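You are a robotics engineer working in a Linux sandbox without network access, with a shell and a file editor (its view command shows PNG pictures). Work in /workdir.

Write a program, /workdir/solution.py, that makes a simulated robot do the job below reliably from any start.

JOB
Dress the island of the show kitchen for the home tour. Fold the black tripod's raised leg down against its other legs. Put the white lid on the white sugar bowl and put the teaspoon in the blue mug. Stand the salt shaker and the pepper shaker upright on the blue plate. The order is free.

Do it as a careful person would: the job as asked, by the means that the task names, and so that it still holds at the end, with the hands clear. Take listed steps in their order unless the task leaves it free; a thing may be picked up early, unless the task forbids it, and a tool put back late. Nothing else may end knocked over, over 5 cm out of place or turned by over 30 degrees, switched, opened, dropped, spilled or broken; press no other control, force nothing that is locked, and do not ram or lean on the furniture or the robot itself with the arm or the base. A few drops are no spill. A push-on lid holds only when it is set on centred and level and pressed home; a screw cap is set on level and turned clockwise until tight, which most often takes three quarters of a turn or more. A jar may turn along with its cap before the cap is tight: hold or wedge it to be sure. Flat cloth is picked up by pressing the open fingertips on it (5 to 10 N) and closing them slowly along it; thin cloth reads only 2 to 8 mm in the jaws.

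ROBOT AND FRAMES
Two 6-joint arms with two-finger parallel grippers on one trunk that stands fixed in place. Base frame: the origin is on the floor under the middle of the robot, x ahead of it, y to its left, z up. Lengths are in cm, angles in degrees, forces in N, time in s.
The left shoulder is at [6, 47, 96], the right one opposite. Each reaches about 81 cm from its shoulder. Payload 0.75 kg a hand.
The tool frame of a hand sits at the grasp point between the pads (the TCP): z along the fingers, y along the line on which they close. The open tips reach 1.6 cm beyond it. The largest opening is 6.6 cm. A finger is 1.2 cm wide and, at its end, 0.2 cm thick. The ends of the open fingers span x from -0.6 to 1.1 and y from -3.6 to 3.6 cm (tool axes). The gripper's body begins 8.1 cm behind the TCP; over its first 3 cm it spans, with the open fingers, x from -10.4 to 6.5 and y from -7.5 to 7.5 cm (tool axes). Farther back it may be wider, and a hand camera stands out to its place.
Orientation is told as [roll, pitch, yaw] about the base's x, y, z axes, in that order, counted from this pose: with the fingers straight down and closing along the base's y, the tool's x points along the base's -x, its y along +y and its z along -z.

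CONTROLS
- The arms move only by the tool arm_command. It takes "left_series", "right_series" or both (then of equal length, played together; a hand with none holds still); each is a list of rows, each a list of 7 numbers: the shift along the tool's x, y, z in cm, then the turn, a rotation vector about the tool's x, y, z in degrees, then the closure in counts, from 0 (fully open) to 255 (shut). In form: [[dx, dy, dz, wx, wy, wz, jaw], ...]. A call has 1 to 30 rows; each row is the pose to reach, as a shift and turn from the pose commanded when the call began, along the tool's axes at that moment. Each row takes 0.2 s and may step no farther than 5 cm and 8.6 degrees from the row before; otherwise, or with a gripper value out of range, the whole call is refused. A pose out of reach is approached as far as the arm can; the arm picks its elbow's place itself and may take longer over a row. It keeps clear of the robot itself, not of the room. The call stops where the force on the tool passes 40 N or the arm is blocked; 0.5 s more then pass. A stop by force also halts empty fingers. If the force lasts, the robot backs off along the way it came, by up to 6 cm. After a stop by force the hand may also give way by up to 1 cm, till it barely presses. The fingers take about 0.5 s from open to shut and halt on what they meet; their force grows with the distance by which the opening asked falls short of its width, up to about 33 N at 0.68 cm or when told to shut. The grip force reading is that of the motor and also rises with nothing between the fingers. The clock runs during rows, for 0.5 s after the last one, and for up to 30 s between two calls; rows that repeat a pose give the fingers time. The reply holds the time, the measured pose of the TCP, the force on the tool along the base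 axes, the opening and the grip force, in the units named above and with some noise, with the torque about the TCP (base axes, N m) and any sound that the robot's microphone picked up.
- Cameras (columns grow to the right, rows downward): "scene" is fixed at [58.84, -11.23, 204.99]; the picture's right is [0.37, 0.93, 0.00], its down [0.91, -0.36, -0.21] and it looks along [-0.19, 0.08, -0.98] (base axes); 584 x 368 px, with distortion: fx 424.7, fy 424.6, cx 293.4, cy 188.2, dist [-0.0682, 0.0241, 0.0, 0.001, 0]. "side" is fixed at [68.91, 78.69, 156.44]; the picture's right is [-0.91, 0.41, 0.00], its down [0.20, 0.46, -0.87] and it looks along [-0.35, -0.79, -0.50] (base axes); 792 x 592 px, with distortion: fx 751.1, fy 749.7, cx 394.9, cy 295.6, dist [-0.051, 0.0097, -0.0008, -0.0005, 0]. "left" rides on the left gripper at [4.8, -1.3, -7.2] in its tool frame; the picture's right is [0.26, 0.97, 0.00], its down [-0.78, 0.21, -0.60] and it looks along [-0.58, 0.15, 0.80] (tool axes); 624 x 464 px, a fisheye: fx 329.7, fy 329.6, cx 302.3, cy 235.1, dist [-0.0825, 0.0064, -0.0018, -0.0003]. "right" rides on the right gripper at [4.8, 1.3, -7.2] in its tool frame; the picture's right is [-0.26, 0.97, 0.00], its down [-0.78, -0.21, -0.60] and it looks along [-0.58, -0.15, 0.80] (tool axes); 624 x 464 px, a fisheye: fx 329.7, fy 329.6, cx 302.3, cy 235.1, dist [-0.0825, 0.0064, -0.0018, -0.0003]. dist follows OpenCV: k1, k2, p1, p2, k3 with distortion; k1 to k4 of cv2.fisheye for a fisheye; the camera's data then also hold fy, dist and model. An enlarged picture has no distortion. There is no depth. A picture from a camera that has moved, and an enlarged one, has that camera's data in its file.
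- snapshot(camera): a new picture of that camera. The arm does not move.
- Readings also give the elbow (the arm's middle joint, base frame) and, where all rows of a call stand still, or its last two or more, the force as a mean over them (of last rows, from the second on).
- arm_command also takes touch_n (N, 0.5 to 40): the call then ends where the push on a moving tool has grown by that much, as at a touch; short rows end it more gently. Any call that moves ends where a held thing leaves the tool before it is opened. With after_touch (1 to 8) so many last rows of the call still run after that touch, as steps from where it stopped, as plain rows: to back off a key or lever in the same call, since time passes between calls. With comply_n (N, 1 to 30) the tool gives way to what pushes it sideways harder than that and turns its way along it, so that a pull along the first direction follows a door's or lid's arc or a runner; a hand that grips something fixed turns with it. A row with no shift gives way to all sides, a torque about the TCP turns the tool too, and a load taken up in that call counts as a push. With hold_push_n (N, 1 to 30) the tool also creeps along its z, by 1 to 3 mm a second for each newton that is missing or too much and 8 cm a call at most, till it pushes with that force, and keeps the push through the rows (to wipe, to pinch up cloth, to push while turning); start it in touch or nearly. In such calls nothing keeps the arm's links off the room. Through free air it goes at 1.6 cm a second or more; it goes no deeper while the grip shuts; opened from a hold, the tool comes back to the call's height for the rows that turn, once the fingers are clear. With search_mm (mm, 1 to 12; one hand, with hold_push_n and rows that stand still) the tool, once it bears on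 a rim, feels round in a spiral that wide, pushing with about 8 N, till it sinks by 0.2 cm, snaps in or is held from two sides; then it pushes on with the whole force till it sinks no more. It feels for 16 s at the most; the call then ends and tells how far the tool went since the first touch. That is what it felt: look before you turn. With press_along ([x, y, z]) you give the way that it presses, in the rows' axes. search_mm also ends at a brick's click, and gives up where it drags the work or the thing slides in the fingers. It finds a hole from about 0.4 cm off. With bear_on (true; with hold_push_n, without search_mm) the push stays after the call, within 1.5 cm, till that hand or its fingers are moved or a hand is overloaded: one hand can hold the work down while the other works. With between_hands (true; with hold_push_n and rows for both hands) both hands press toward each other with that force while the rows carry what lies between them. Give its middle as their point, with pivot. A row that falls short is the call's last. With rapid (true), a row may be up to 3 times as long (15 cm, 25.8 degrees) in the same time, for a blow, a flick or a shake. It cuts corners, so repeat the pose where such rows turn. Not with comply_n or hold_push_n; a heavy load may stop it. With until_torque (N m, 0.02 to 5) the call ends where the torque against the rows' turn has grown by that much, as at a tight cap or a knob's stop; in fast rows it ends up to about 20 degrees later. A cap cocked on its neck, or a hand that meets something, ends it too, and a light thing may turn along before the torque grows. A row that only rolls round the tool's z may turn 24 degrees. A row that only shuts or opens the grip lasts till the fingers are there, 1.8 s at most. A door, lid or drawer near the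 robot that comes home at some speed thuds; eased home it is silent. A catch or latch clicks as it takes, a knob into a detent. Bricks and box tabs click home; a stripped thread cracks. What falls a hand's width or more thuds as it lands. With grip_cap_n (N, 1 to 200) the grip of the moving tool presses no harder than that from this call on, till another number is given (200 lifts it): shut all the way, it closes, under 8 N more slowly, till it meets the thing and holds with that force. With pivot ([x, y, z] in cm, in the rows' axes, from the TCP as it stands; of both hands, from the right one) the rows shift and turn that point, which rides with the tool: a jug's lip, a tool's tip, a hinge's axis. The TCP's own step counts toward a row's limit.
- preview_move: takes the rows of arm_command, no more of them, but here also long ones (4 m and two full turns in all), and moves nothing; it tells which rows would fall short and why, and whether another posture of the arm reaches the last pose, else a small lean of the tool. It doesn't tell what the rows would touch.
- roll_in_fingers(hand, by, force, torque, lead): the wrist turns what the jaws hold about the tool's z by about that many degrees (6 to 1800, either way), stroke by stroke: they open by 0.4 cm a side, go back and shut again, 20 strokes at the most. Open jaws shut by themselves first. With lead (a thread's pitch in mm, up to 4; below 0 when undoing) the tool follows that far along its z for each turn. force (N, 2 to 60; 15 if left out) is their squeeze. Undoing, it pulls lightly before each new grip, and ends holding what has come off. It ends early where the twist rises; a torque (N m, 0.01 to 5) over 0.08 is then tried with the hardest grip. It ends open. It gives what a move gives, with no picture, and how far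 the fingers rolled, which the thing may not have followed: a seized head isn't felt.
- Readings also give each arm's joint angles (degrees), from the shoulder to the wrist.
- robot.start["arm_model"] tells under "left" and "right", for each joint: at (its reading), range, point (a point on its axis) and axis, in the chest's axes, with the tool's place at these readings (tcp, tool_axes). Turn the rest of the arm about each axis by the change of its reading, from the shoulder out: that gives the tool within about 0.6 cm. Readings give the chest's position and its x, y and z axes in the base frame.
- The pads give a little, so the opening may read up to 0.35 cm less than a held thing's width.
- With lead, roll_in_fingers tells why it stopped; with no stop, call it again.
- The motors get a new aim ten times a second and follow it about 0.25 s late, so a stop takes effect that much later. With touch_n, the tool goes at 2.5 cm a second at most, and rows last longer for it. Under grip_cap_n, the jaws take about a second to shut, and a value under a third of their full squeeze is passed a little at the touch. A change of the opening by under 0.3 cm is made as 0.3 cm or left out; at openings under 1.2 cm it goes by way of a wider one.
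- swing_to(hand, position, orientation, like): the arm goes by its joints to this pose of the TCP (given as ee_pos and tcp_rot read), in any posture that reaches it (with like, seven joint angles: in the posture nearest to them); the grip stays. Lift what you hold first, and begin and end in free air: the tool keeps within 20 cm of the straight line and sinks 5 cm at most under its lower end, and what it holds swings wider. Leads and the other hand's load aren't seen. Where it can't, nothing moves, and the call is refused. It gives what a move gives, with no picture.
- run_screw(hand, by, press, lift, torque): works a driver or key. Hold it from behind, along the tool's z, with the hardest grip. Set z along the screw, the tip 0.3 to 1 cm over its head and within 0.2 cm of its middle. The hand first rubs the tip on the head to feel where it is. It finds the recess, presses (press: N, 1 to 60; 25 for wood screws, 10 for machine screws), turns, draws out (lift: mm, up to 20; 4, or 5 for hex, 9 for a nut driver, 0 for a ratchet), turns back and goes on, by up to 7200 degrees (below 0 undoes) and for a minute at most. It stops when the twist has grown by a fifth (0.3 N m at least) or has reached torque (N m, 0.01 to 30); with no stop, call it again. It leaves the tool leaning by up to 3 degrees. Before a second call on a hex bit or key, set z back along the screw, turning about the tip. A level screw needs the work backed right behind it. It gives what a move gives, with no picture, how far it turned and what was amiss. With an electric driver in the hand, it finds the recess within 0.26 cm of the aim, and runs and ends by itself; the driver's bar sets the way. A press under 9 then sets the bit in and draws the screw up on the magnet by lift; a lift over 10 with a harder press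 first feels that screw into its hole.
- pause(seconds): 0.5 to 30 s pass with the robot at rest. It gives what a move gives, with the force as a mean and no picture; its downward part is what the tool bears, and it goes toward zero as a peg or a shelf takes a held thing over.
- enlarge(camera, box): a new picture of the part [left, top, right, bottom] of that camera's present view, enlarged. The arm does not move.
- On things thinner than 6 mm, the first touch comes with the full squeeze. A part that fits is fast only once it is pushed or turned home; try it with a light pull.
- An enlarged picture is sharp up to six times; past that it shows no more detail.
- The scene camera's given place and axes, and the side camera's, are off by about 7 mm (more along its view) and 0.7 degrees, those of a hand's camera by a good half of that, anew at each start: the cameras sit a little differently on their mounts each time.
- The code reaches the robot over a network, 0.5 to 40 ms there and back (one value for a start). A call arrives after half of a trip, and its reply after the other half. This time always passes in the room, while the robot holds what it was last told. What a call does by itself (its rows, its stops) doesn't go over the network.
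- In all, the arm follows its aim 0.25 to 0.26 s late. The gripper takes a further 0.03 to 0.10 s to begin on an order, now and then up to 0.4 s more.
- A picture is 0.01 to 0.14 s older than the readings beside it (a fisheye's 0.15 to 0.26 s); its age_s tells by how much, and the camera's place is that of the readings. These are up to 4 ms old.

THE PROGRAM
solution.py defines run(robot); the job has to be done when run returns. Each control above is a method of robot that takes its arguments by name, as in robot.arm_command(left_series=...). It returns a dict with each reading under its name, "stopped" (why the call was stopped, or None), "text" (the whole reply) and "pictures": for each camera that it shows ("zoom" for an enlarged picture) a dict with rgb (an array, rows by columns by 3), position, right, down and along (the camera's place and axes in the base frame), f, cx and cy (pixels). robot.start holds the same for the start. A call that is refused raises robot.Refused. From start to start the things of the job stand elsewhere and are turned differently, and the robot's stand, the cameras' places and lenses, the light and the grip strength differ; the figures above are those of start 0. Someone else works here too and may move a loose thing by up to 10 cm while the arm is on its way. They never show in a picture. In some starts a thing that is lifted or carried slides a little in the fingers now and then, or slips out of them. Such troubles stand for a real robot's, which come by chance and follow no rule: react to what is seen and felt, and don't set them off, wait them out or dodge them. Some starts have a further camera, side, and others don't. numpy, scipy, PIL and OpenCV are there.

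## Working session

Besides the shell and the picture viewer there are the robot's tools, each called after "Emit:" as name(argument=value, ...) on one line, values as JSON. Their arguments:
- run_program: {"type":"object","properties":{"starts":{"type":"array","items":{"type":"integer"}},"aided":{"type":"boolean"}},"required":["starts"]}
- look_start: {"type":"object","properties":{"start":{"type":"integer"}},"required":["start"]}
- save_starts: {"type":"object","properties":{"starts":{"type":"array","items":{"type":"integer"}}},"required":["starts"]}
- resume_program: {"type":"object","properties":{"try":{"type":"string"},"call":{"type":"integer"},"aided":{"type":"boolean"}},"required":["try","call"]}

Start 0 reads:
clock: 0.0
left_ee_pos: [30.1, 46.96, 119.46]
left_tcp_rot: [0.0, 0.3, 0.1]
left_contact_force: [0.6, 0.3, 0.0]
left_moment: [0.03, 0.09, 0.01]
left_finger_gap: 6.6
left_grasp_force: 0.1
left_joint angles: [0.1, -16.5, 0.0, 80.9, 0.0, 116.0, 0.2]
left_elbow: [3.19, 47.01, 126.49]
right_ee_pos: [27.65, -22.18, 119.77]
right_tcp_rot: [-0.3, 0.3, 0.1]
right_contact_force: [-0.2, 0.2, 0.1]
right_moment: [0.05, -0.01, 0.01]
right_finger_gap: 6.6
right_grasp_force: 0.0
right_joint angles: [48.8, 1.1, 0.0, 61.4, 0.1, 118.0, 48.7]
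right_elbow: [10.3, -42.1, 125.89]
chest position: [0.01, -0.01, 96.01]
chest axes: [[1.0, -0.0002, 0.0], [0.0002, 1.0, 0.0], [0.0, 0.0, 1.0]]
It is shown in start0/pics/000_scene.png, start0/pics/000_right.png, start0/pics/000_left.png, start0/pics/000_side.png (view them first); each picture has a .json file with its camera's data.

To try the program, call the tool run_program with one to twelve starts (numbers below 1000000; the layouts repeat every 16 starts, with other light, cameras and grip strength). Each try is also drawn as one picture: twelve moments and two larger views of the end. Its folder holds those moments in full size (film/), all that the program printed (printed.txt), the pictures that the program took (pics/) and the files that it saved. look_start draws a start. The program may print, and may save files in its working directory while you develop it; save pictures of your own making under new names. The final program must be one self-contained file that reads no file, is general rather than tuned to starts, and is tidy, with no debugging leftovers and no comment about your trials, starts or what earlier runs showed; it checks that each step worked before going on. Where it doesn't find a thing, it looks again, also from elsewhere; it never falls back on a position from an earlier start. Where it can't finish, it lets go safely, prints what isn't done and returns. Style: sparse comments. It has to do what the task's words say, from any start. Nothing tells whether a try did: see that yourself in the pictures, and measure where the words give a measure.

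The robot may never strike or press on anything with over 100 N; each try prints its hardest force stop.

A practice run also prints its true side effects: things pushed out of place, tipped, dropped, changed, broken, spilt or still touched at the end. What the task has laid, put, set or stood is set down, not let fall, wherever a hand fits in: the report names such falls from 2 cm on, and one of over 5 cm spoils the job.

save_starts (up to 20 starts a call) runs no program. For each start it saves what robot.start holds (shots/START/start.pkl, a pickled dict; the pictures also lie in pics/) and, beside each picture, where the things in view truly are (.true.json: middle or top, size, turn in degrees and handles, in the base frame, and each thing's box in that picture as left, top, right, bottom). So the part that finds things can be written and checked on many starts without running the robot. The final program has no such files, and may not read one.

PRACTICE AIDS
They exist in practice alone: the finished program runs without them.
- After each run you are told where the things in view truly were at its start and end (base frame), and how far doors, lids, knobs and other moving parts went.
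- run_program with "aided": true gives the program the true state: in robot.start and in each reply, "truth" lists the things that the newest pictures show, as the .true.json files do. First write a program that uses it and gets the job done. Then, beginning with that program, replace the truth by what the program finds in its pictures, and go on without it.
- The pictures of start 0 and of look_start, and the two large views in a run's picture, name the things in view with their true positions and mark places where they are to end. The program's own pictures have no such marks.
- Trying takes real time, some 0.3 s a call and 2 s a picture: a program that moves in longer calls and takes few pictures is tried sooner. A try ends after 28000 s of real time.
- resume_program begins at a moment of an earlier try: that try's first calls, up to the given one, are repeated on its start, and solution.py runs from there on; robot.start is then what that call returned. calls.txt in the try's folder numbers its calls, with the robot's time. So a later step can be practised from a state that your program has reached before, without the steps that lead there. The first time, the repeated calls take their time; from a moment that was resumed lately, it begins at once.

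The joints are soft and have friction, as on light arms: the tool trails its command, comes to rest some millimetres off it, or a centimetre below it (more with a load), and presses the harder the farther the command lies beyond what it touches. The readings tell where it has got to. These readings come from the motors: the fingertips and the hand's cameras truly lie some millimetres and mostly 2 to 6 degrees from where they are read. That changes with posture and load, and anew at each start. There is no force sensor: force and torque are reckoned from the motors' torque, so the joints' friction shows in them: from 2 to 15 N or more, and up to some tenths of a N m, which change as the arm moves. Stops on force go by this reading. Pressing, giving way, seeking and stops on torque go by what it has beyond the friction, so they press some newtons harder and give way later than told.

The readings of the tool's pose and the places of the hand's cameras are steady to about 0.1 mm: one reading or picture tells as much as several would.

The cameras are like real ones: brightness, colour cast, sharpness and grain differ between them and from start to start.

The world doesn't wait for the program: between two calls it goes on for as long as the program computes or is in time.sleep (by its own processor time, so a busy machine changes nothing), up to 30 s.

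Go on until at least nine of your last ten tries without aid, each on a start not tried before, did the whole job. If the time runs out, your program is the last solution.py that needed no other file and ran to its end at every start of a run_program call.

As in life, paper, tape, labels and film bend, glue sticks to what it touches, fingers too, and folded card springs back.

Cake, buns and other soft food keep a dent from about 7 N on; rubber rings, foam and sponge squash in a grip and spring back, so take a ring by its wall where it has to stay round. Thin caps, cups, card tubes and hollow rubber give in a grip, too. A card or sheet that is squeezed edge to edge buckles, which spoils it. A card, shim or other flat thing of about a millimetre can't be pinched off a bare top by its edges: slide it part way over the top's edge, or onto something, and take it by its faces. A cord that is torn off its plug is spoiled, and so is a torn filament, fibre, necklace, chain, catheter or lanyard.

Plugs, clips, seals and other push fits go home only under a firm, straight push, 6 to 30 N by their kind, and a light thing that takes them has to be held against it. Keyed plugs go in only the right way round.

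```bash
cd /workdir; ls -laR . | head -50; cat start0/pics/*.json; nproc; free -g; python3 -c "import numpy, scipy, cv2, PIL; print(numpy.__version__, scipy.__version__, cv2.__version__, PIL.__version__)"; python3 --version; pip list 2>/dev/null
```

```text
.:
total 16
drwxr-xr-x  4 agent agent 4096 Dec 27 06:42 .
drwxr-xr-x 22 root  root  4096 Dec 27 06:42 ..
drwxr-xr-x  2 agent agent 4096 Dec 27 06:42 pics
drwxr-xr-x  3 agent agent 4096 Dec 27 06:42 start0

./pics:
total 8
drwxr-xr-x 2 agent agent 4096 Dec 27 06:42 .
drwxr-xr-x 4 agent agent 4096 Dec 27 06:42 ..

./start0:
total 12
drwxr-xr-x 3 agent agent 4096 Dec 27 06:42 .
drwxr-xr-x 4 agent agent 4096 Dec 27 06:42 ..
drwxr-xr-x 2 agent agent 4096 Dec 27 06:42 pics

./start0/pics:
total 2004
drwxr-xr-x 2 agent agent   4096 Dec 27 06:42 .
drwxr-xr-x 3 agent agent   4096 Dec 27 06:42 ..
-rw-r--r-- 1 agent agent    272 Jan  1  1970 000_left.json
-rw-r--r-- 1 agent agent 461289 Jan  1  1970 000_left.png
-rw-r--r-- 1 agent agent    277 Jan  1  1970 000_right.json
-rw-r--r-- 1 agent agent 485158 Jan  1  1970 000_right.png
-rw-r--r-- 1 agent agent    269 Jan  1  1970 000_scene.json
-rw-r--r-- 1 agent agent 362356 Jan  1  1970 000_scene.png
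-rw-r--r-- 1 agent agent    275 Jan  1  1970 000_side.json
-rw-r--r-- 1 agent agent 709688 Jan  1  1970 000_side.png
{"position": [25.33, 45.68, 126.66], "right": [-0.2574, 0.9662, 0.0006], "down": [0.78, 0.2075, 0.5905], "along": [0.5704, 0.1525, -0.8071], "f": 329.7, "cx": 302.3, "cy": 235.1, "fy": 329.6, "dist": [-0.0825, 0.0064, -0.0018, -0.0003], "model": "fisheye", "age_s": 0.203}{"position": [22.93, -20.86, 127.09], "right": [0.2547, 0.9669, -0.0094], "down": [0.7806, -0.1999, 0.5922], "along": [0.5708, -0.1581, -0.8058], "f": 329.7, "cx": 302.3, "cy": 235.1, "fy": 329.6, "dist": [-0.0825, 0.0064, -0.0018, -0.0003], "model": "fisheye", "age_s": 0.184}{"position": [58.84, -11.23, 204.99], "right": [0.3677, 0.9299, 0.0], "down": [0.9095, -0.3597, -0.2082], "along": [-0.1936, 0.0766, -0.9781], "f": 424.7, "cx": 293.4, "cy": 188.2, "fy": 424.6, "dist": [-0.0682, 0.0241, 0.0, 0.001, 0], "model": "radial", "age_s": 0.07}{"position": [68.91, 78.69, 156.44], "right": [-0.9127, 0.4087, 0.0], "down": [0.2049, 0.4575, -0.8653], "along": [-0.3536, -0.7897, -0.5013], "f": 751.1, "cx": 394.9, "cy": 295.6, "fy": 749.7, "dist": [-0.051, 0.0097, -0.0008, -0.0005, 0], "model": "radial", "age_s": 0.102}2
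               total        used        free      shared  buff/cache   available
Mem:               3           0           3           0           0           3
Swap:              0           0           0
2.3.5 1.16.1 4.12.0 12.3.0
Python 3.13.15
```

View /workdir/start0/pics/000_scene.png

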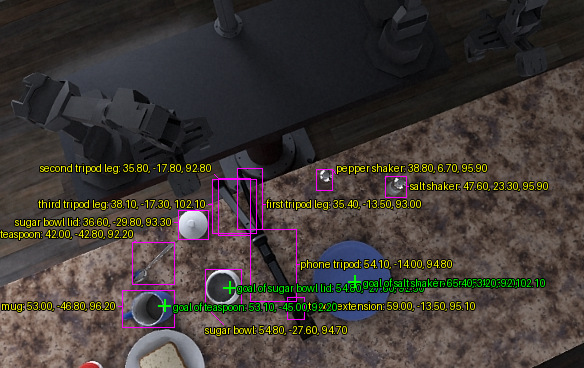

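View /workdir/start0/pics/000_side.png

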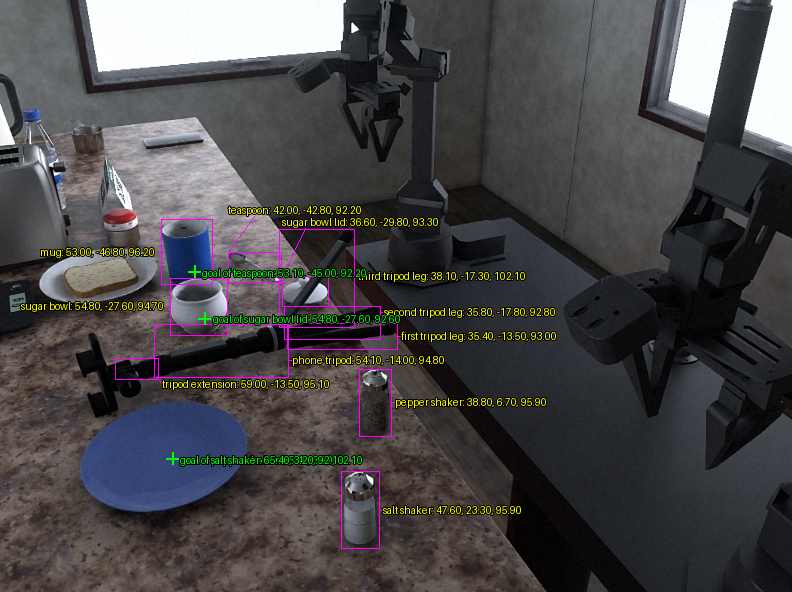

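View /workdir/start0/pics/000_left.png

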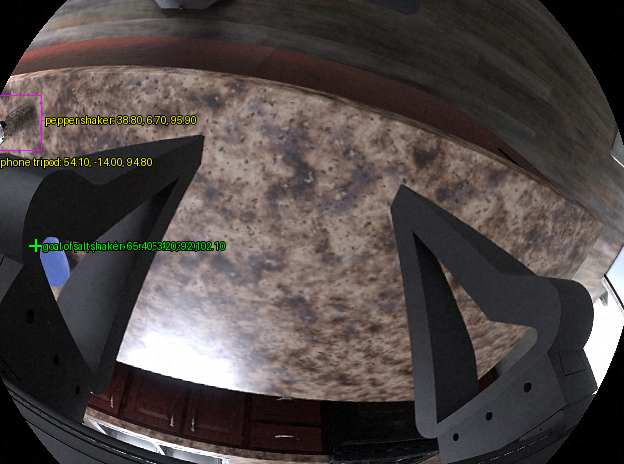

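View /workdir/start0/pics/000_right.png

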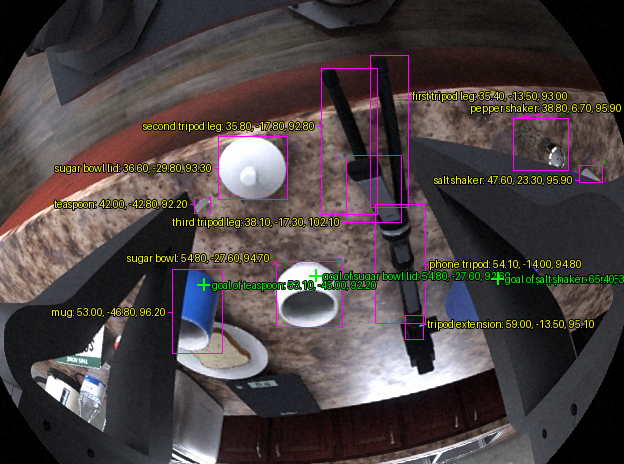

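Emit:
save_starts(starts=[0,1,2,3,4,5,6,7,8,9,10,11,12,13,14,15])

```text
shots/0: start.pkl, pics/000_scene.true.json, pics/000_right.true.json, pics/000_left.true.json, pics/000_side.true.json
shots/1: start.pkl, pics/000_scene.true.json, pics/000_right.true.json, pics/000_left.true.json, pics/000_side.true.json
shots/2: start.pkl, pics/000_scene.true.json, pics/000_right.true.json, pics/000_left.true.json, pics/000_side.true.json
shots/3: start.pkl, pics/000_scene.true.json, pics/000_right.true.json, pics/000_left.true.json, pics/000_side.true.json
shots/4: start.pkl, pics/000_scene.true.json, pics/000_right.true.json, pics/000_left.true.json, pics/000_side.true.json
shots/5: start.pkl, pics/000_scene.true.json, pics/000_right.true.json, pics/000_left.true.json, pics/000_side.true.json
shots/6: start.pkl, pics/000_scene.true.json, pics/000_right.true.json, pics/000_left.true.json, pics/000_side.true.json
shots/7: start.pkl, pics/000_scene.true.json, pics/000_right.true.json, pics/000_left.true.json, pics/000_side.true.json
shots/8: start.pkl, pics/000_scene.true.json, pics/000_right.true.json, pics/000_left.true.json, pics/000_side.true.json
shots/9: start.pkl, pics/000_scene.true.json, pics/000_right.true.json, pics/000_left.true.json, pics/000_side.true.json
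shots/10: start.pkl, pics/000_scene.true.json, pics/000_right.true.json, pics/000_left.true.json, pics/000_side.true.json
shots/11: start.pkl, pics/000_scene.true.json, pics/000_right.true.json, pics/000_left.true.json, pics/000_side.true.json
shots/12: start.pkl, pics/000_scene.true.json, pics/000_right.true.json, pics/000_left.true.json, pics/000_side.true.json
shots/13: start.pkl, pics/000_scene.true.json, pics/000_right.true.json, pics/000_left.true.json, pics/000_side.true.json
shots/14: start.pkl, pics/000_scene.true.json, pics/000_right.true.json, pics/000_left.true.json, pics/000_side.true.json
shots/15: start.pkl, pics/000_scene.true.json, pics/000_right.true.json, pics/000_left.true.json, pics/000_side.true.json
```

```bash
cd /workdir; ls shots/0/pics; cat shots/0/pics/000_scene.true.json; echo; python3 -c "
import pickle
s=pickle.load(open('shots/0/start.pkl','rb'))
for k,v in s.items():
    if k=='pictures':
        for c,p in v.items(): print(c,{a:(b.shape if a=='rgb' else b) for a,b in p.items()})
    else: print(k,repr(v))
"
```

```text
000_left.json
000_left.png
000_left.true.json
000_right.json
000_right.png
000_right.true.json
000_scene.json
000_scene.png
000_scene.true.json
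000_side.json
000_side.png
000_side.true.json
{"time_s": 0.0, "things": [{"name": "third tripod leg", "centre": [38.1, -17.3, 102.1], "handles": [[35.4, -18.1, 104.5]], "moves": "turns", "axis": [-0.12, 0.98, 0.17], "pivot": [44.9, -15.4, 95.8], "now": 45.0, "shut_open": [0.0, 52.0], "box": [212, 179, 256, 233]}, {"name": "sugar bowl lid", "centre": [36.6, -29.8, 93.3], "size": [7.8, 7.8, 3.6], "yaw": 167.0, "tilt": 0, "foot_top_z": [91.5, 95.1], "handles": [[36.6, -29.8, 94.7]], "box": [178, 210, 208, 239]}, {"name": "sugar bowl", "centre": [54.8, -27.6, 94.7], "size": [8.9, 8.9, 6.5], "yaw": 173.0, "tilt": 0, "foot_top_z": [91.5, 98.0], "box": [205, 269, 241, 306]}, {"name": "teaspoon", "centre": [42.0, -42.8, 92.2], "size": [14.0, 2.9, 1.4], "yaw": -65.0, "tilt": 0, "foot_top_z": [91.5, 92.9], "handles": [[41.2, -41.1, 92.2]], "box": [132, 242, 174, 284]}, {"name": "mug blue", "top": [53.1, -45.0, 92.2], "size": [5.1, 5.1], "yaw": -94.0}, {"name": "pepper shaker", "centre": [38.8, 6.7, 95.9], "size": [4.2, 4.2, 8.8], "yaw": -53.0, "tilt": 0, "foot_top_z": [91.5, 100.3], "box": [316, 169, 332, 190]}, {"name": "side plate", "top": [65.4, 3.2, 92.1], "size": [11.7, 11.7], "yaw": 18.0}, {"name": "salt shaker", "centre": [47.6, 23.3, 95.9], "size": [4.2, 4.2, 8.8], "yaw": -103.0, "tilt": 0, "foot_top_z": [91.5, 100.3], "box": [385, 176, 406, 197]}, {"name": "second tripod leg", "centre": [35.8, -17.8, 92.8], "handles": [[32.1, -18.3, 92.6]], "moves": "turns", "axis": [0.02, -0.53, 0.85], "pivot": [45.1, -16.3, 93.5], "now": 2.2, "shut_open": [0.0, 52.0], "box": [218, 178, 250, 235]}, {"name": "first tripod leg", "centre": [35.4, -13.5, 93.0], "handles": [[31.7, -13.4, 92.6]], "moves": "turns", "axis": [0.09, -0.3, -0.95], "pivot": [44.8, -13.7, 93.9], "now": 7.7, "shut_open":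 [0.0, 52.0], "box": [237, 168, 262, 229]}, {"name": "phone tripod", "centre": [54.1, -14.0, 94.8], "size": [3.9, 3.9, 19.2], "yaw": 97.0, "tilt": 87, "foot_top_z": [92.4, 97.3], "box": [250, 229, 296, 301]}, {"name": "tripod extension", "centre": [59.0, -13.5, 95.1], "handles": [[64.8, -12.8, 95.4]], "moves": "slides", "axis": [0.99, 0.11, 0.05], "now": 0.0, "shut_open": [0.0, 15.0], "box": [287, 297, 304, 319]}, {"name": "mug", "centre": [53.0, -46.8, 96.2], "size": [11.6, 7.8, 9.5], "yaw": -94.0, "tilt": 0, "foot_top_z": [91.5, 101.0], "handles": [[52.6, -52.1, 97.0]], "box": [122, 290, 174, 327]}]}
stopped None
text 'clock: 0.0\nleft_ee_pos: [30.1, 46.96, 119.46]\nleft_tcp_rot: [0.0, 0.3, 0.1]\nleft_contact_force: [0.6, 0.3, 0.0]\nleft_moment: [0.03, 0.09, 0.01]\nleft_finger_gap: 6.6\nleft_grasp_force: 0.1\nleft_joint angles: [0.1, -16.5, 0.0, 80.9, 0.0, 116.0, 0.2]\nleft_elbow: [3.19, 47.01, 126.49]\nright_ee_pos: [27.65, -22.18, 119.77]\nright_tcp_rot: [-0.3, 0.3, 0.1]\nright_contact_force: [-0.2, 0.2, 0.1]\nright_moment: [0.05, -0.01, 0.01]\nright_finger_gap: 6.6\nright_grasp_force: 0.0\nright_joint angles: [48.8, 1.1, 0.0, 61.4, 0.1, 118.0, 48.7]\nright_elbow: [10.3, -42.1, 125.89]\nchest position: [0.01, -0.01, 96.01]\nchest axes: [[1.0, -0.0002, 0.0], [0.0002, 1.0, 0.0], [0.0, 0.0, 1.0]]'
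clock 0.0
left_ee_pos [30.1, 46.96, 119.46]
left_tcp_rot [0.0, 0.3, 0.1]
left_contact_force [0.6, 0.3, 0.0]
left_moment [0.03, 0.09, 0.01]
left_finger_gap 6.6
left_grasp_force 0.1
left_joint angles [0.1, -16.5, 0.0, 80.9, 0.0, 116.0, 0.2]
left_elbow [3.19, 47.01, 126.49]
right_ee_pos [27.65, -22.18, 119.77]
right_tcp_rot [-0.3, 0.3, 0.1]
right_contact_force [-0.2, 0.2, 0.1]
right_moment [0.05, -0.01, 0.01]
right_finger_gap 6.6
right_grasp_force 0.0
right_joint angles [48.8, 1.1, 0.0, 61.4, 0.1, 118.0, 48.7]
right_elbow [10.3, -42.1, 125.89]
chest position [0.01, -0.01, 96.01]
chest axes [[1.0, -0.0002, 0.0], [0.0002, 1.0, 0.0], [0.0, 0.0, 1.0]]
scene {'position': array([ 58.84, -11.23, 204.99]), 'right': array([0.3677, 0.9299, 0.    ]), 'down': array([ 0.9095, -0.3597, -0.2082]), 'along': array([-0.1936,  0.0766, -0.9781]), 'f': 424.7, 'cx': 293.4, 'cy': 188.2, 'fy': 424.6, 'dist': array([-0.0682,  0.0241,  0.    ,  0.001 ,  0.    ]), 'model': 'radial', 'age_s': 0.07, 'rgb': (368, 584, 3)}
right {'position': array([ 22.93, -20.86, 127.09]), 'right': array([ 0.2547,  0.9669, -0.0094]), 'down': array([ 0.7806, -0.1999,  0.5922]), 'along': array([ 0.5708, -0.1581, -0.8058]), 'f': 329.7, 'cx': 302.3, 'cy': 235.1, 'fy': 329.6, 'dist': array([-0.0825,  0.0064, -0.0018, -0.0003]), 'model': 'fisheye', 'age_s': 0.184, 'rgb': (464, 624, 3)}
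left {'position': array([ 25.33,  45.68, 126.66]), 'right': array([-2.574e-01,  9.662e-01,  6.000e-04]), 'down': array([0.78  , 0.2075, 0.5905]), 'along': array([ 0.5704,  0.1525, -0.8071]), 'f': 329.7, 'cx': 302.3, 'cy': 235.1, 'fy': 329.6, 'dist': array([-0.0825,  0.0064, -0.0018, -0.0003]), 'model': 'fisheye', 'age_s': 0.203, 'rgb': (464, 624, 3)}
side {'position': array([ 68.91,  78.69, 156.44]), 'right': array([-0.9127,  0.4087,  0.    ]), 'down': array([ 0.2049,  0.4575, -0.8653]), 'along': array([-0.3536, -0.7897, -0.5013]), 'f': 751.1, 'cx': 394.9, 'cy': 295.6, 'fy': 749.7, 'dist': array([-0.051 ,  0.0097, -0.0008, -0.0005,  0.    ]), 'model': 'radial', 'age_s': 0.102, 'rgb': (592, 792, 3)}
arm_model {'left': {'at': [0.1, -16.53, 0.0, 80.91, -0.03, 116.01, 0.15], 'range': [[-175.0, 175.0], [-104.0, 70.0], [0.0, 0.0], [2.0, 178.0], [-175.0, 175.0], [-105.0, 126.0], [-175.0, 175.0]], 'point': [[6.0, 47.0, -4.81], [6.0, 47.0, 0.0], [6.0, 47.0, 0.0], [3.17, 47.0, 30.45], [21.2, 46.97, 39.1], [30.22, 46.96, 43.43], [30.15, 46.96, 32.95]], 'axis': [[0.0, 0.0, -1.0], [0.0017, 1.0, 0.0], [0.0, 0.0, 0.0], [0.0017, 1.0, 0.0], [-0.9017, 0.0016, -0.4324], [0.0015, 1.0, 0.0004], [0.0068, -0.0004, 1.0]], 'slides': [False, False, False, False, False, False, False], 'tcp': [30.09, 46.97, 23.45], 'tool_axes': [[-1.0, -0.0019, 0.006], [-0.0019, 1.0, 0.0004], [-0.006, 0.0004, -1.0]]}, 'right': {'at': [48.82, 1.1, 0.0, 61.37, 0.08, 118.04, 48.71], 'range': [[-175.0, 175.0], [-104.0, 70.0], [0.0, 0.0], [2.0, 178.0], [-175.0, 175.0], [-105.0, 126.0], [-175.0, 175.0]], 'point': [[6.0, -47.0, -4.8], [6.0, -47.0, 0.0], [6.0, -47.0, 0.0], [10.3, -42.09, 29.88], [21.98, -28.74, 39.13], [27.82, -22.07, 43.75], [27.75, -22.13, 33.28]], 'axis': [[0.0, 0.0, 1.0], [-0.7526, 0.6585, 0.0], [0.0,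 0.0, 0.0], [-0.7526, 0.6585, 0.0], [0.5839, 0.6673, 0.4623], [-0.753, 0.658, 0.0012], [-0.0067, -0.0058, -1.0]], 'slides': [False, False, False, False, False, False, False], 'tcp': [27.69, -22.18, 23.78], 'tool_axes': [[-1.0, -0.0017, 0.0059], [-0.0017, 1.0, -0.0058], [-0.0059, -0.0058, -1.0]]}}
```

```bash
cd /workdir; mkdir -p dev; cat > dev/tab.py <<'E'
import json,pickle,glob,sys
for i in map(int,sys.argv[1:]):
    s=pickle.load(open(f'shots/{i}/start.pkl','rb'))
    T={}
    for f in glob.glob(f'shots/{i}/pics/*.true.json'):
        for t in json.load(open(f))['things']: T[t['name']]=t
    print('==',i,list(s['pictures']),'L',s['left_ee_pos'],s['left_tcp_rot'],'R',s['right_ee_pos'],s['right_tcp_rot'],s['chest position'],'scene',s['pictures']['scene']['position'],s['pictures']['scene']['along'],s['pictures']['scene']['f'],s['pictures']['scene']['rgb'].shape)
    for n in sorted(T):
        t=T[n]; print('  ',n,{k:v for k,v in t.items() if k not in('name','box','moves')})
E
python3 dev/tab.py 0 1 2 3 4 5 6 7
```

```text
== 0 ['scene', 'right', 'left', 'side'] L [30.1, 46.96, 119.46] [0.0, 0.3, 0.1] R [27.65, -22.18, 119.77] [-0.3, 0.3, 0.1] [0.01, -0.01, 96.01] scene [ 58.84 -11.23 204.99] [-0.1936  0.0766 -0.9781] 424.7 (368, 584, 3)
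   first tripod leg {'centre': [35.4, -13.5, 93.0], 'handles': [[31.7, -13.4, 92.6]], 'axis': [0.09, -0.3, -0.95], 'pivot': [44.8, -13.7, 93.9], 'now': 7.7, 'shut_open': [0.0, 52.0]}
   mug {'centre': [53.0, -46.8, 96.2], 'size': [11.6, 7.8, 9.5], 'yaw': -94.0, 'tilt': 0, 'foot_top_z': [91.5, 101.0], 'handles': [[52.6, -52.1, 97.0]]}
   mug blue {'top': [53.1, -45.0, 92.2], 'size': [5.1, 5.1], 'yaw': -94.0}
   pepper shaker {'centre': [38.8, 6.7, 95.9], 'size': [4.2, 4.2, 8.8], 'yaw': -53.0, 'tilt': 0, 'foot_top_z': [91.5, 100.3]}
   phone tripod {'centre': [54.1, -14.0, 94.8], 'size': [3.9, 3.9, 19.2], 'yaw': 97.0, 'tilt': 87, 'foot_top_z': [92.4, 97.3]}
   salt shaker {'centre': [47.6, 23.3, 95.9], 'size': [4.2, 4.2, 8.8], 'yaw': -103.0, 'tilt': 0, 'foot_top_z': [91.5, 100.3]}
   second tripod leg {'centre': [35.8, -17.8, 92.8], 'handles': [[32.1, -18.3, 92.6]], 'axis': [0.02, -0.53, 0.85], 'pivot': [45.1, -16.3, 93.5], 'now': 2.2, 'shut_open': [0.0, 52.0]}
   side plate {'top': [65.4, 3.2, 92.1], 'size': [11.7, 11.7], 'yaw': 18.0}
   sugar bowl {'centre': [54.8, -27.6, 94.7], 'size': [8.9, 8.9, 6.5], 'yaw': 173.0, 'tilt': 0, 'foot_top_z': [91.5, 98.0]}
   sugar bowl lid {'centre': [36.6, -29.8, 93.3], 'size': [7.8, 7.8, 3.6], 'yaw': 167.0, 'tilt': 0, 'foot_top_z': [91.5, 95.1], 'handles': [[36.6, -29.8, 94.7]]}
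   teaspoon {'centre': [42.0, -42.8, 92.2], 'size': [14.0, 2.9, 1.4], 'yaw': -65.0, 'tilt': 0, 'foot_top_z': [91.5, 92.9], 'handles': [[41.2, -41.1, 92.2]]}
   third tripod leg {'centre': [38.1, -17.3, 102.1], 'handles': [[35.4, -18.1, 104.5]], 'axis': [-0.12, 0.98, 0.17], 'pivot': [44.9, -15.4, 95.8], 'now': 45.0, 'shut_open': [0.0, 52.0]}
   tripod extension {'centre': [59.0, -13.5, 95.1], 'handles': [[64.8, -12.8, 95.4]], 'axis': [0.99, 0.11, 0.05], 'now': 0.0, 'shut_open': [0.0, 15.0]}
== 1 ['scene', 'right', 'left', 'side'] L [30.04, 47.05, 115.82] [0.1, 0.4, 0.0] R [30.03, -46.97, 115.83] [0.0, 0.3, 0.1] [0.0, -0.01, 96.01] scene [  5.67   7.71 197.05] [ 0.298  -0.0086 -0.9545] 382.7 (368, 584, 3)
   dial {'centre': [57.5, -50.0, 96.3], 'axis': [0.0, 0.0, -1.0], 'pivot': [57.5, -50.0, 95.4], 'now': 0.0, 'shut_open': [0.0, 355.0]}
   kitchen timer {'centre': [57.5, -50.0, 93.2], 'size': [6.2, 6.2, 3.4], 'yaw': -90.0, 'tilt': 0, 'foot_top_z': [91.5, 94.9]}
   mug {'centre': [42.0, -40.2, 96.2], 'size': [11.6, 7.8, 9.5], 'yaw': -92.0, 'tilt': 0, 'foot_top_z': [91.5, 101.0], 'handles': [[41.8, -45.5, 97.0]]}
   pepper shaker {'centre': [31.2, 17.7, 95.9], 'size': [4.2, 4.2, 8.8], 'yaw': 135.0, 'tilt': 0, 'foot_top_z': [91.5, 100.3]}
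   price card {'centre': [57.5, -66.0, 96.2], 'size': [17.0, 7.0, 9.4], 'yaw': -93.0, 'tilt': 0, 'foot_top_z': [91.5, 100.9]}
   salt shaker {'centre': [42.2, 34.9, 95.9], 'size': [4.2, 4.2, 8.8], 'yaw': 15.0, 'tilt': 0, 'foot_top_z': [91.5, 100.3]}
   side plate {'centre': [62.7, 28.7, 92.5], 'size': [20.0, 19.7, 2.0], 'yaw': 133.0, 'tilt': 0, 'foot_top_z': [91.5, 93.5]}
   slice of bread {'centre': [63.3, -33.5, 92.8], 'corners': [[68.5, -37.9, 93.1], [67.5, -28.2, 92.8], [57.4, -30.0, 93.2], [58.9, -38.8, 92.4]], 'top_z': 93.4}
   sugar bowl {'centre': [65.8, -13.4, 94.7], 'size': [8.9, 8.9, 6.5], 'yaw': -162.0, 'tilt': 0, 'foot_top_z': [91.5, 98.0]}
   sugar bowl lid {'centre': [35.0, -10.2, 93.3], 'size': [7.8, 7.8, 3.6], 'yaw': -102.0, 'tilt': 0, 'foot_top_z': [91.5, 95.1], 'handles': [[35.0, -10.2, 94.7]]}
   teaspoon {'centre': [38.6, -25.4, 92.2], 'size': [14.0, 2.9, 1.4], 'yaw': -60.0, 'tilt': 0, 'foot_top_z': [91.5, 92.9], 'handles': [[37.6, -23.7, 92.2]]}
   third tripod leg {'centre': [33.1, -2.3, 102.1], 'handles': [[30.4, -3.1, 104.5]], 'axis': [-0.12, 0.98, 0.17], 'pivot': [39.9, -0.3, 95.8], 'now': 45.0, 'shut_open': [0.0, 52.0]}
   toaster browning dial {'centre': [67.2, -56.0, 95.3], 'handles': [[67.1, -56.0, 95.3]], 'axis': [1.0, 0.0, 0.0], 'pivot': [67.8, -56.0, 95.3], 'now': 100.0, 'shut_open': [0.0, 250.0]}
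   toaster cancel button {'centre': [67.5, -50.0, 95.3], 'handles': [[67.4, -50.0, 95.3]], 'axis': [1.0, 0.0, 0.0], 'now': -0.0, 'shut_open': [0.0, 0.2]}
== 2 ['scene', 'right', 'left', 'side'] L [30.05, 47.01, 115.79] [0.0, 0.4, 0.0] R [30.01, -46.99, 115.86] [0.1, 0.4, 0.2] [-0.01, -0.0, 96.0] scene [ 16.08  -1.08 202.26] [ 0.2814 -0.0646 -0.9574] 393.7 (368, 584, 3)
   dial {'centre': [67.5, -50.0, 96.3], 'axis': [0.0, 0.0, -1.0], 'pivot': [67.5, -50.0, 95.4], 'now': 0.0, 'shut_open': [0.0, 355.0]}
   kitchen timer {'centre': [67.5, -50.0, 93.2], 'size': [6.2, 6.2, 3.4], 'yaw': -90.0, 'tilt': 0, 'foot_top_z': [91.5, 94.9]}
   mug {'centre': [49.0, -34.8, 96.2], 'size': [11.6, 7.8, 9.5], 'yaw': 149.0, 'tilt': 0, 'foot_top_z': [91.5, 101.0], 'handles': [[44.4, -32.0, 97.0]]}
   pepper shaker {'centre': [48.7, 17.5, 95.9], 'size': [4.2, 4.2, 8.8], 'yaw': 35.0, 'tilt': 0, 'foot_top_z': [91.5, 100.3]}
   salt shaker {'centre': [48.2, 27.2, 95.9], 'size': [4.2, 4.2, 8.8], 'yaw': 127.0, 'tilt': 0, 'foot_top_z': [91.5, 100.3]}
   side plate {'top': [66.2, 27.5, 92.1], 'size': [11.7, 11.7], 'yaw': -161.0}
   sugar bowl {'centre': [71.5, -12.8, 94.7], 'size': [8.9, 8.9, 6.5], 'yaw': -53.0, 'tilt': 0, 'foot_top_z': [91.5, 98.0]}
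   sugar bowl lid {'centre': [56.6, -13.0, 93.3], 'size': [7.8, 7.8, 3.6], 'yaw': -152.0, 'tilt': 0, 'foot_top_z': [91.5, 95.1], 'handles': [[56.6, -13.0, 94.7]]}
   teaspoon {'centre': [42.9, -12.2, 92.2], 'size': [14.0, 2.9, 1.4], 'yaw': 44.0, 'tilt': 0, 'foot_top_z': [91.5, 92.9], 'handles': [[41.5, -13.6, 92.2]]}
   third tripod leg {'centre': [43.1, -2.3, 102.1], 'handles': [[40.4, -3.1, 104.5]], 'axis': [-0.12, 0.98, 0.17], 'pivot': [49.9, -0.3, 95.8], 'now': 45.0, 'shut_open': [0.0, 52.0]}
== 3 ['scene', 'right', 'left', 'side'] L [26.94, 22.97, 119.79] [0.2, 0.4, -0.1] R [30.07, -46.97, 115.83] [0.1, 0.3, 0.0] [0.0, 0.01, 95.99] scene [ 37.88  16.76 203.03] [-0.0402 -0.059  -0.9975] 307.5 (368, 584, 3)
   dial {'centre': [57.5, -40.0, 96.3], 'axis': [0.0, 0.0, -1.0], 'pivot': [57.5, -40.0, 95.4], 'now': 0.0, 'shut_open': [0.0, 355.0]}
   first tripod leg {'centre': [30.4, 11.5, 93.0], 'handles': [[26.7, 11.6, 92.6]], 'axis': [0.09, -0.3, -0.95], 'pivot': [39.8, 11.3, 93.9], 'now': 7.7, 'shut_open': [0.0, 52.0]}
   kitchen timer {'centre': [57.5, -40.0, 93.2], 'size': [6.2, 6.2, 3.4], 'yaw': -90.0, 'tilt': 0, 'foot_top_z': [91.5, 94.9]}
   mug {'centre': [44.3, -26.3, 96.2], 'size': [11.6, 7.8, 9.5], 'yaw': 145.0, 'tilt': 0, 'foot_top_z': [91.5, 101.0], 'handles': [[39.9, -23.2, 97.0]]}
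   mug blue {'top': [45.8, -27.3, 92.2], 'size': [5.1, 5.1], 'yaw': 145.0}
   pepper shaker {'centre': [45.7, 36.5, 95.9], 'size': [4.2, 4.2, 8.8], 'yaw': 72.0, 'tilt': 0, 'foot_top_z': [91.5, 100.3]}
   phone tripod {'centre': [49.1, 11.0, 94.8], 'size': [3.9, 3.9, 19.2], 'yaw': 97.0, 'tilt': 87, 'foot_top_z': [92.4, 97.3]}
   price card {'centre': [57.5, -56.0, 96.2], 'size': [17.0, 7.0, 9.4], 'yaw': -93.0, 'tilt': 0, 'foot_top_z': [91.5, 100.9]}
   salt shaker {'centre': [44.9, 45.6, 95.9], 'size': [4.2, 4.2, 8.8], 'yaw': 50.0, 'tilt': 0, 'foot_top_z': [91.5, 100.3]}
   second tripod leg {'centre': [30.8, 7.2, 92.8], 'handles': [[27.1, 6.7, 92.6]], 'axis': [0.02, -0.53, 0.85], 'pivot': [40.1, 8.7, 93.5], 'now': 2.2, 'shut_open': [0.0, 52.0]}
   side plate {'top': [63.0, 28.4, 92.1], 'size': [11.7, 11.7], 'yaw': -89.0}
   sugar bowl {'centre': [58.4, -4.4, 94.7], 'size': [8.9, 8.9, 6.5], 'yaw': 122.0, 'tilt': 0, 'foot_top_z': [91.5, 98.0]}
   sugar bowl lid {'centre': [44.3, -8.6, 93.3], 'size': [7.8, 7.8, 3.6], 'yaw': 86.0, 'tilt': 0, 'foot_top_z': [91.5, 95.1], 'handles': [[44.3, -8.6, 94.7]]}
   teaspoon {'centre': [31.9, -11.2, 92.2], 'size': [14.0, 2.9, 1.4], 'yaw': -89.0, 'tilt': 0, 'foot_top_z': [91.5, 92.9], 'handles': [[31.9, -9.3, 92.2]]}
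   third tripod leg {'centre': [33.1, 7.7, 102.1], 'handles': [[30.4, 6.9, 104.5]], 'axis': [-0.12, 0.98, 0.17], 'pivot': [39.9, 9.7, 95.8], 'now': 45.0, 'shut_open': [0.0, 52.0]}
   tripod extension {'centre': [54.0, 11.5, 95.1], 'handles': [[59.8, 12.2, 95.4]], 'axis': [0.99, 0.11, 0.05], 'now': 0.0, 'shut_open': [0.0, 15.0]}
== 4 ['scene', 'right', 'left', 'side'] L [30.08, 46.99, 119.45] [0.0, 0.5, 0.1] R [28.47, -21.13, 119.74] [-0.4, 0.4, 0.0] [-0.01, -0.01, 96.02] scene [ 54.62   3.19 204.78] [-0.081  -0.1119 -0.9904] 440.9 (368, 584, 3)
   first tripod leg {'centre': [40.4, -8.5, 93.0], 'handles': [[36.7, -8.4, 92.6]], 'axis': [0.09, -0.3, -0.95], 'pivot': [49.8, -8.7, 93.9], 'now': 7.7, 'shut_open': [0.0, 52.0]}
   mug {'centre': [55.6, -40.2, 96.2], 'size': [11.6, 7.8, 9.5], 'yaw': -60.0, 'tilt': 0, 'foot_top_z': [91.5, 101.0], 'handles': [[58.3, -44.9, 97.0]]}
   mug blue {'top': [54.7, -38.7, 92.2], 'size': [5.1, 5.1], 'yaw': -60.0}
   pepper shaker {'centre': [46.7, 6.7, 95.9], 'size': [4.2, 4.2, 8.8], 'yaw': 39.0, 'tilt': 0, 'foot_top_z': [91.5, 100.3]}
   phone tripod {'centre': [59.1, -9.0, 94.8], 'size': [3.9, 3.9, 19.2], 'yaw': 97.0, 'tilt': 87, 'foot_top_z': [92.4, 97.3]}
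   salt shaker {'centre': [47.8, 26.2, 95.9], 'size': [4.2, 4.2, 8.8], 'yaw': -112.0, 'tilt': 0, 'foot_top_z': [91.5, 100.3]}
   second tripod leg {'centre': [40.8, -12.8, 92.8], 'handles': [[37.1, -13.3, 92.6]], 'axis': [0.02, -0.53, 0.85], 'pivot': [50.1, -11.3, 93.5], 'now': 2.2, 'shut_open': [0.0, 52.0]}
   side plate {'top': [66.1, 11.4, 92.1], 'size': [11.7, 11.7], 'yaw': -111.0}
   sugar bowl {'centre': [71.6, -26.6, 94.7], 'size': [8.9, 8.9, 6.5], 'yaw': 11.0, 'tilt': 0, 'foot_top_z': [91.5, 98.0]}
   sugar bowl lid {'centre': [54.9, -22.1, 93.3], 'size': [7.8, 7.8, 3.6], 'yaw': 86.0, 'tilt': 0, 'foot_top_z': [91.5, 95.1], 'handles': [[54.9, -22.1, 94.7]]}
   teaspoon {'centre': [42.6, -32.7, 92.2], 'size': [14.0, 2.9, 1.4], 'yaw': -79.0, 'tilt': 0, 'foot_top_z': [91.5, 92.9], 'handles': [[42.2, -30.8, 92.2]]}
   third tripod leg {'centre': [43.1, -12.3, 102.1], 'handles': [[40.4, -13.1, 104.5]], 'axis': [-0.12, 0.98, 0.17], 'pivot': [49.9, -10.3, 95.8], 'now': 45.0, 'shut_open': [0.0, 52.0]}
== 5 ['scene', 'right', 'left', 'side'] L [30.09, 47.0, 119.29] [0.1, 0.4, -0.2] R [28.85, -20.55, 119.7] [-0.5, 0.4, 0.1] [0.0, 0.01, 95.99] scene [ 58.91  -3.61 204.25] [-0.219   0.0241 -0.9754] 366.9 (368, 584, 3)
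   first tripod leg {'centre': [30.4, -8.5, 93.0], 'handles': [[26.7, -8.4, 92.6]], 'axis': [0.09, -0.3, -0.95], 'pivot': [39.8, -8.7, 93.9], 'now': 7.7, 'shut_open': [0.0, 52.0]}
   mug {'centre': [43.6, -46.8, 96.2], 'size': [11.6, 7.8, 9.5], 'yaw': -109.0, 'tilt': 0, 'foot_top_z': [91.5, 101.0], 'handles': [[41.9, -51.9, 97.0]]}
   mug blue {'top': [44.2, -45.1, 92.2], 'size': [5.1, 5.1], 'yaw': -109.0}
   pepper shaker {'centre': [36.0, 4.7, 95.9], 'size': [4.2, 4.2, 8.8], 'yaw': -12.0, 'tilt': 0, 'foot_top_z': [91.5, 100.3]}
   phone clamp jaw {'centre': [66.3, -7.0, 99.1], 'handles': [[65.9, -7.1, 101.5]], 'axis': [0.03, 0.0, 1.0], 'now': -0.0, 'shut_open': [0.0, 2.8]}
   phone tripod {'centre': [49.1, -9.0, 94.8], 'size': [3.9, 3.9, 19.2], 'yaw': 97.0, 'tilt': 87, 'foot_top_z': [92.4, 97.3]}
   salt shaker {'centre': [42.2, 33.5, 95.9], 'size': [4.2, 4.2, 8.8], 'yaw': -130.0, 'tilt': 0, 'foot_top_z': [91.5, 100.3]}
   second tripod leg {'centre': [30.8, -12.8, 92.8], 'handles': [[27.1, -13.3, 92.6]], 'axis': [0.02, -0.53, 0.85], 'pivot': [40.1, -11.3, 93.5], 'now': 2.2, 'shut_open': [0.0, 52.0]}
   side plate {'top': [62.2, 18.5, 92.1], 'size': [11.7, 11.7], 'yaw': 176.0}
   sugar bowl {'centre': [64.6, -24.6, 94.7], 'size': [8.9, 8.9, 6.5], 'yaw': 42.0, 'tilt': 0, 'foot_top_z': [91.5, 98.0]}
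   sugar bowl lid {'centre': [40.0, -25.0, 93.3], 'size': [7.8, 7.8, 3.6], 'yaw': -48.0, 'tilt': 0, 'foot_top_z': [91.5, 95.1], 'handles': [[40.0, -25.0, 94.7]]}
   teaspoon {'centre': [33.2, -43.2, 92.2], 'size': [14.0, 2.9, 1.4], 'yaw': -97.0, 'tilt': 0, 'foot_top_z': [91.5, 92.9], 'handles': [[33.4, -41.3, 92.2]]}
   third tripod leg {'centre': [33.1, -12.3, 102.1], 'handles': [[30.4, -13.1, 104.5]], 'axis': [-0.12, 0.98, 0.17], 'pivot': [39.9, -10.4, 95.8], 'now': 45.0, 'shut_open': [0.0, 52.0]}
   tripod extension {'centre': [54.0, -8.5, 95.1], 'handles': [[59.8, -7.8, 95.4]], 'axis': [0.99, 0.11, 0.05], 'now': 0.0, 'shut_open': [0.0, 15.0]}
   tripod thumb screw {'centre': [62.7, -4.6, 95.6], 'handles': [[62.7, -4.5, 95.6]], 'axis': [-0.11, 0.99, 0.0], 'pivot': [62.9, -5.8, 95.6], 'now': 0.0, 'shut_open': [0.0, 120.0]}
== 6 ['scene', 'right', 'left', 'side'] L [26.25, 12.52, 119.6] [0.4, 0.2, 0.0] R [30.07, -47.01, 115.83] [-0.1, 0.4, 0.1] [-0.0, -0.01, 96.0] scene [ 27.1   17.17 200.94] [ 0.112  -0.177  -0.9778] 369.1 (368, 584, 3)
   dial {'centre': [57.5, -50.0, 96.3], 'axis': [0.0, 0.0, -1.0], 'pivot': [57.5, -50.0, 95.4], 'now': 0.0, 'shut_open': [0.0, 355.0]}
   first tripod leg {'centre': [30.4, 1.5, 93.0], 'handles': [[26.7, 1.6, 92.6]], 'axis': [0.09, -0.3, -0.95], 'pivot': [39.8, 1.3, 93.9], 'now': 7.7, 'shut_open': [0.0, 52.0]}
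   kitchen timer {'centre': [57.5, -50.0, 93.2], 'size': [6.2, 6.2, 3.4], 'yaw': -90.0, 'tilt': 0, 'foot_top_z': [91.5, 94.9]}
   mug {'centre': [47.5, -40.6, 96.2], 'size': [11.6, 7.8, 9.5], 'yaw': -95.0, 'tilt': 0, 'foot_top_z': [91.5, 101.0], 'handles': [[47.1, -45.9, 97.0]]}
   mug blue {'top': [47.7, -38.8, 92.2], 'size': [5.1, 5.1], 'yaw': -95.0}
   pepper shaker {'centre': [32.4, 17.9, 95.9], 'size': [4.2, 4.2, 8.8], 'yaw': -85.0, 'tilt': 0, 'foot_top_z': [91.5, 100.3]}
   phone tripod {'centre': [49.1, 1.0, 94.8], 'size': [3.9, 3.9, 19.2], 'yaw': 97.0, 'tilt': 87, 'foot_top_z': [92.4, 97.3]}
   price card {'centre': [57.5, -66.0, 96.2], 'size': [17.0, 7.0, 9.4], 'yaw': -93.0, 'tilt': 0, 'foot_top_z': [91.5, 100.9]}
   salt shaker {'centre': [31.7, 26.2, 95.9], 'size': [4.2, 4.2, 8.8], 'yaw': -53.0, 'tilt': 0, 'foot_top_z': [91.5, 100.3]}
   second tripod leg {'centre': [30.8, -2.8, 92.8], 'handles': [[27.1, -3.3, 92.6]], 'axis': [0.02, -0.53, 0.85], 'pivot': [40.1, -1.3, 93.5], 'now': 2.2, 'shut_open': [0.0, 52.0]}
   side plate {'top': [54.3, 33.0, 92.1], 'size': [11.7, 11.7], 'yaw': -8.0}
   sugar bowl {'centre': [64.6, -14.1, 94.7], 'size': [8.9, 8.9, 6.5], 'yaw': -94.0, 'tilt': 0, 'foot_top_z': [91.5, 98.0]}
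   sugar bowl lid {'centre': [35.1, -11.0, 93.3], 'size': [7.8, 7.8, 3.6], 'yaw': -137.0, 'tilt': 0, 'foot_top_z': [91.5, 95.1], 'handles': [[35.1, -11.0, 94.7]]}
   teaspoon {'centre': [36.7, -26.8, 92.2], 'size': [14.0, 2.9, 1.4], 'yaw': -58.0, 'tilt': 0, 'foot_top_z': [91.5, 92.9], 'handles': [[35.7, -25.2, 92.2]]}
   third tripod leg {'centre': [33.1, -2.3, 102.1], 'handles': [[30.4, -3.1, 104.5]], 'axis': [-0.12, 0.98, 0.17], 'pivot': [39.9, -0.3, 95.8], 'now': 45.0, 'shut_open': [0.0, 52.0]}
   tripod extension {'centre': [54.0, 1.5, 95.1], 'handles': [[59.8, 2.2, 95.4]], 'axis': [0.99, 0.11, 0.05], 'now': 0.0, 'shut_open': [0.0, 15.0]}
== 7 ['scene', 'right', 'left', 'side'] L [30.03, 46.99, 115.84] [0.0, 0.3, 0.1] R [30.06, -46.97, 115.78] [0.1, 0.5, -0.1] [0.0, -0.01, 96.02] scene [ 34.1    8.19 203.16] [ 0.0331 -0.0715 -0.9969] 432.5 (368, 584, 3)
   dial {'centre': [62.5, -45.0, 96.3], 'axis': [0.0, 0.0, -1.0], 'pivot': [62.5, -45.0, 95.4], 'now': 0.0, 'shut_open': [0.0, 355.0]}
   kitchen timer {'centre': [62.5, -45.0, 93.2], 'size': [6.2, 6.2, 3.4], 'yaw': -90.0, 'tilt': 0, 'foot_top_z': [91.5, 94.9]}
   mug {'centre': [50.5, -27.2, 96.2], 'size': [11.6, 7.8, 9.5], 'yaw': -116.0, 'tilt': 0, 'foot_top_z': [91.5, 101.0], 'handles': [[48.1, -32.0, 97.0]]}
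   mug blue {'top': [51.3, -25.6, 92.2], 'size': [5.1, 5.1], 'yaw': -116.0}
   pepper shaker {'centre': [43.9, 23.8, 95.9], 'size': [4.2, 4.2, 8.8], 'yaw': 72.0, 'tilt': 0, 'foot_top_z': [91.5, 100.3]}
   price card {'centre': [62.5, -61.0, 96.2], 'size': [17.0, 7.0, 9.4], 'yaw': -93.0, 'tilt': 0, 'foot_top_z': [91.5, 100.9]}
   salt shaker {'centre': [36.2, 24.9, 95.9], 'size': [4.2, 4.2, 8.8], 'yaw': -59.0, 'tilt': 0, 'foot_top_z': [91.5, 100.3]}
   side plate {'centre': [62.4, 30.2, 92.5], 'size': [20.0, 19.7, 2.0], 'yaw': 8.0, 'tilt': 0, 'foot_top_z': [91.5, 93.5]}
   sugar bowl {'centre': [70.5, -9.9, 94.7], 'size': [8.9, 8.9, 6.5], 'yaw': 163.0, 'tilt': 0, 'foot_top_z': [91.5, 98.0]}
   sugar bowl lid {'centre': [55.7, -9.6, 93.3], 'size': [7.8, 7.8, 3.6], 'yaw': -1.0, 'tilt': 0, 'foot_top_z': [91.5, 95.1], 'handles': [[55.7, -9.6, 94.7]]}
   teaspoon {'centre': [37.9, -6.1, 92.2], 'size': [14.0, 2.9, 1.4], 'yaw': -117.0, 'tilt': 0, 'foot_top_z': [91.5, 92.9], 'handles': [[38.8, -4.4, 92.2]]}
   third tripod leg {'centre': [38.1, 2.7, 102.1], 'handles': [[35.4, 1.9, 104.5]], 'axis': [-0.12, 0.98, 0.17], 'pivot': [44.9, 4.7, 95.8], 'now': 45.0, 'shut_open': [0.0, 52.0]}
```

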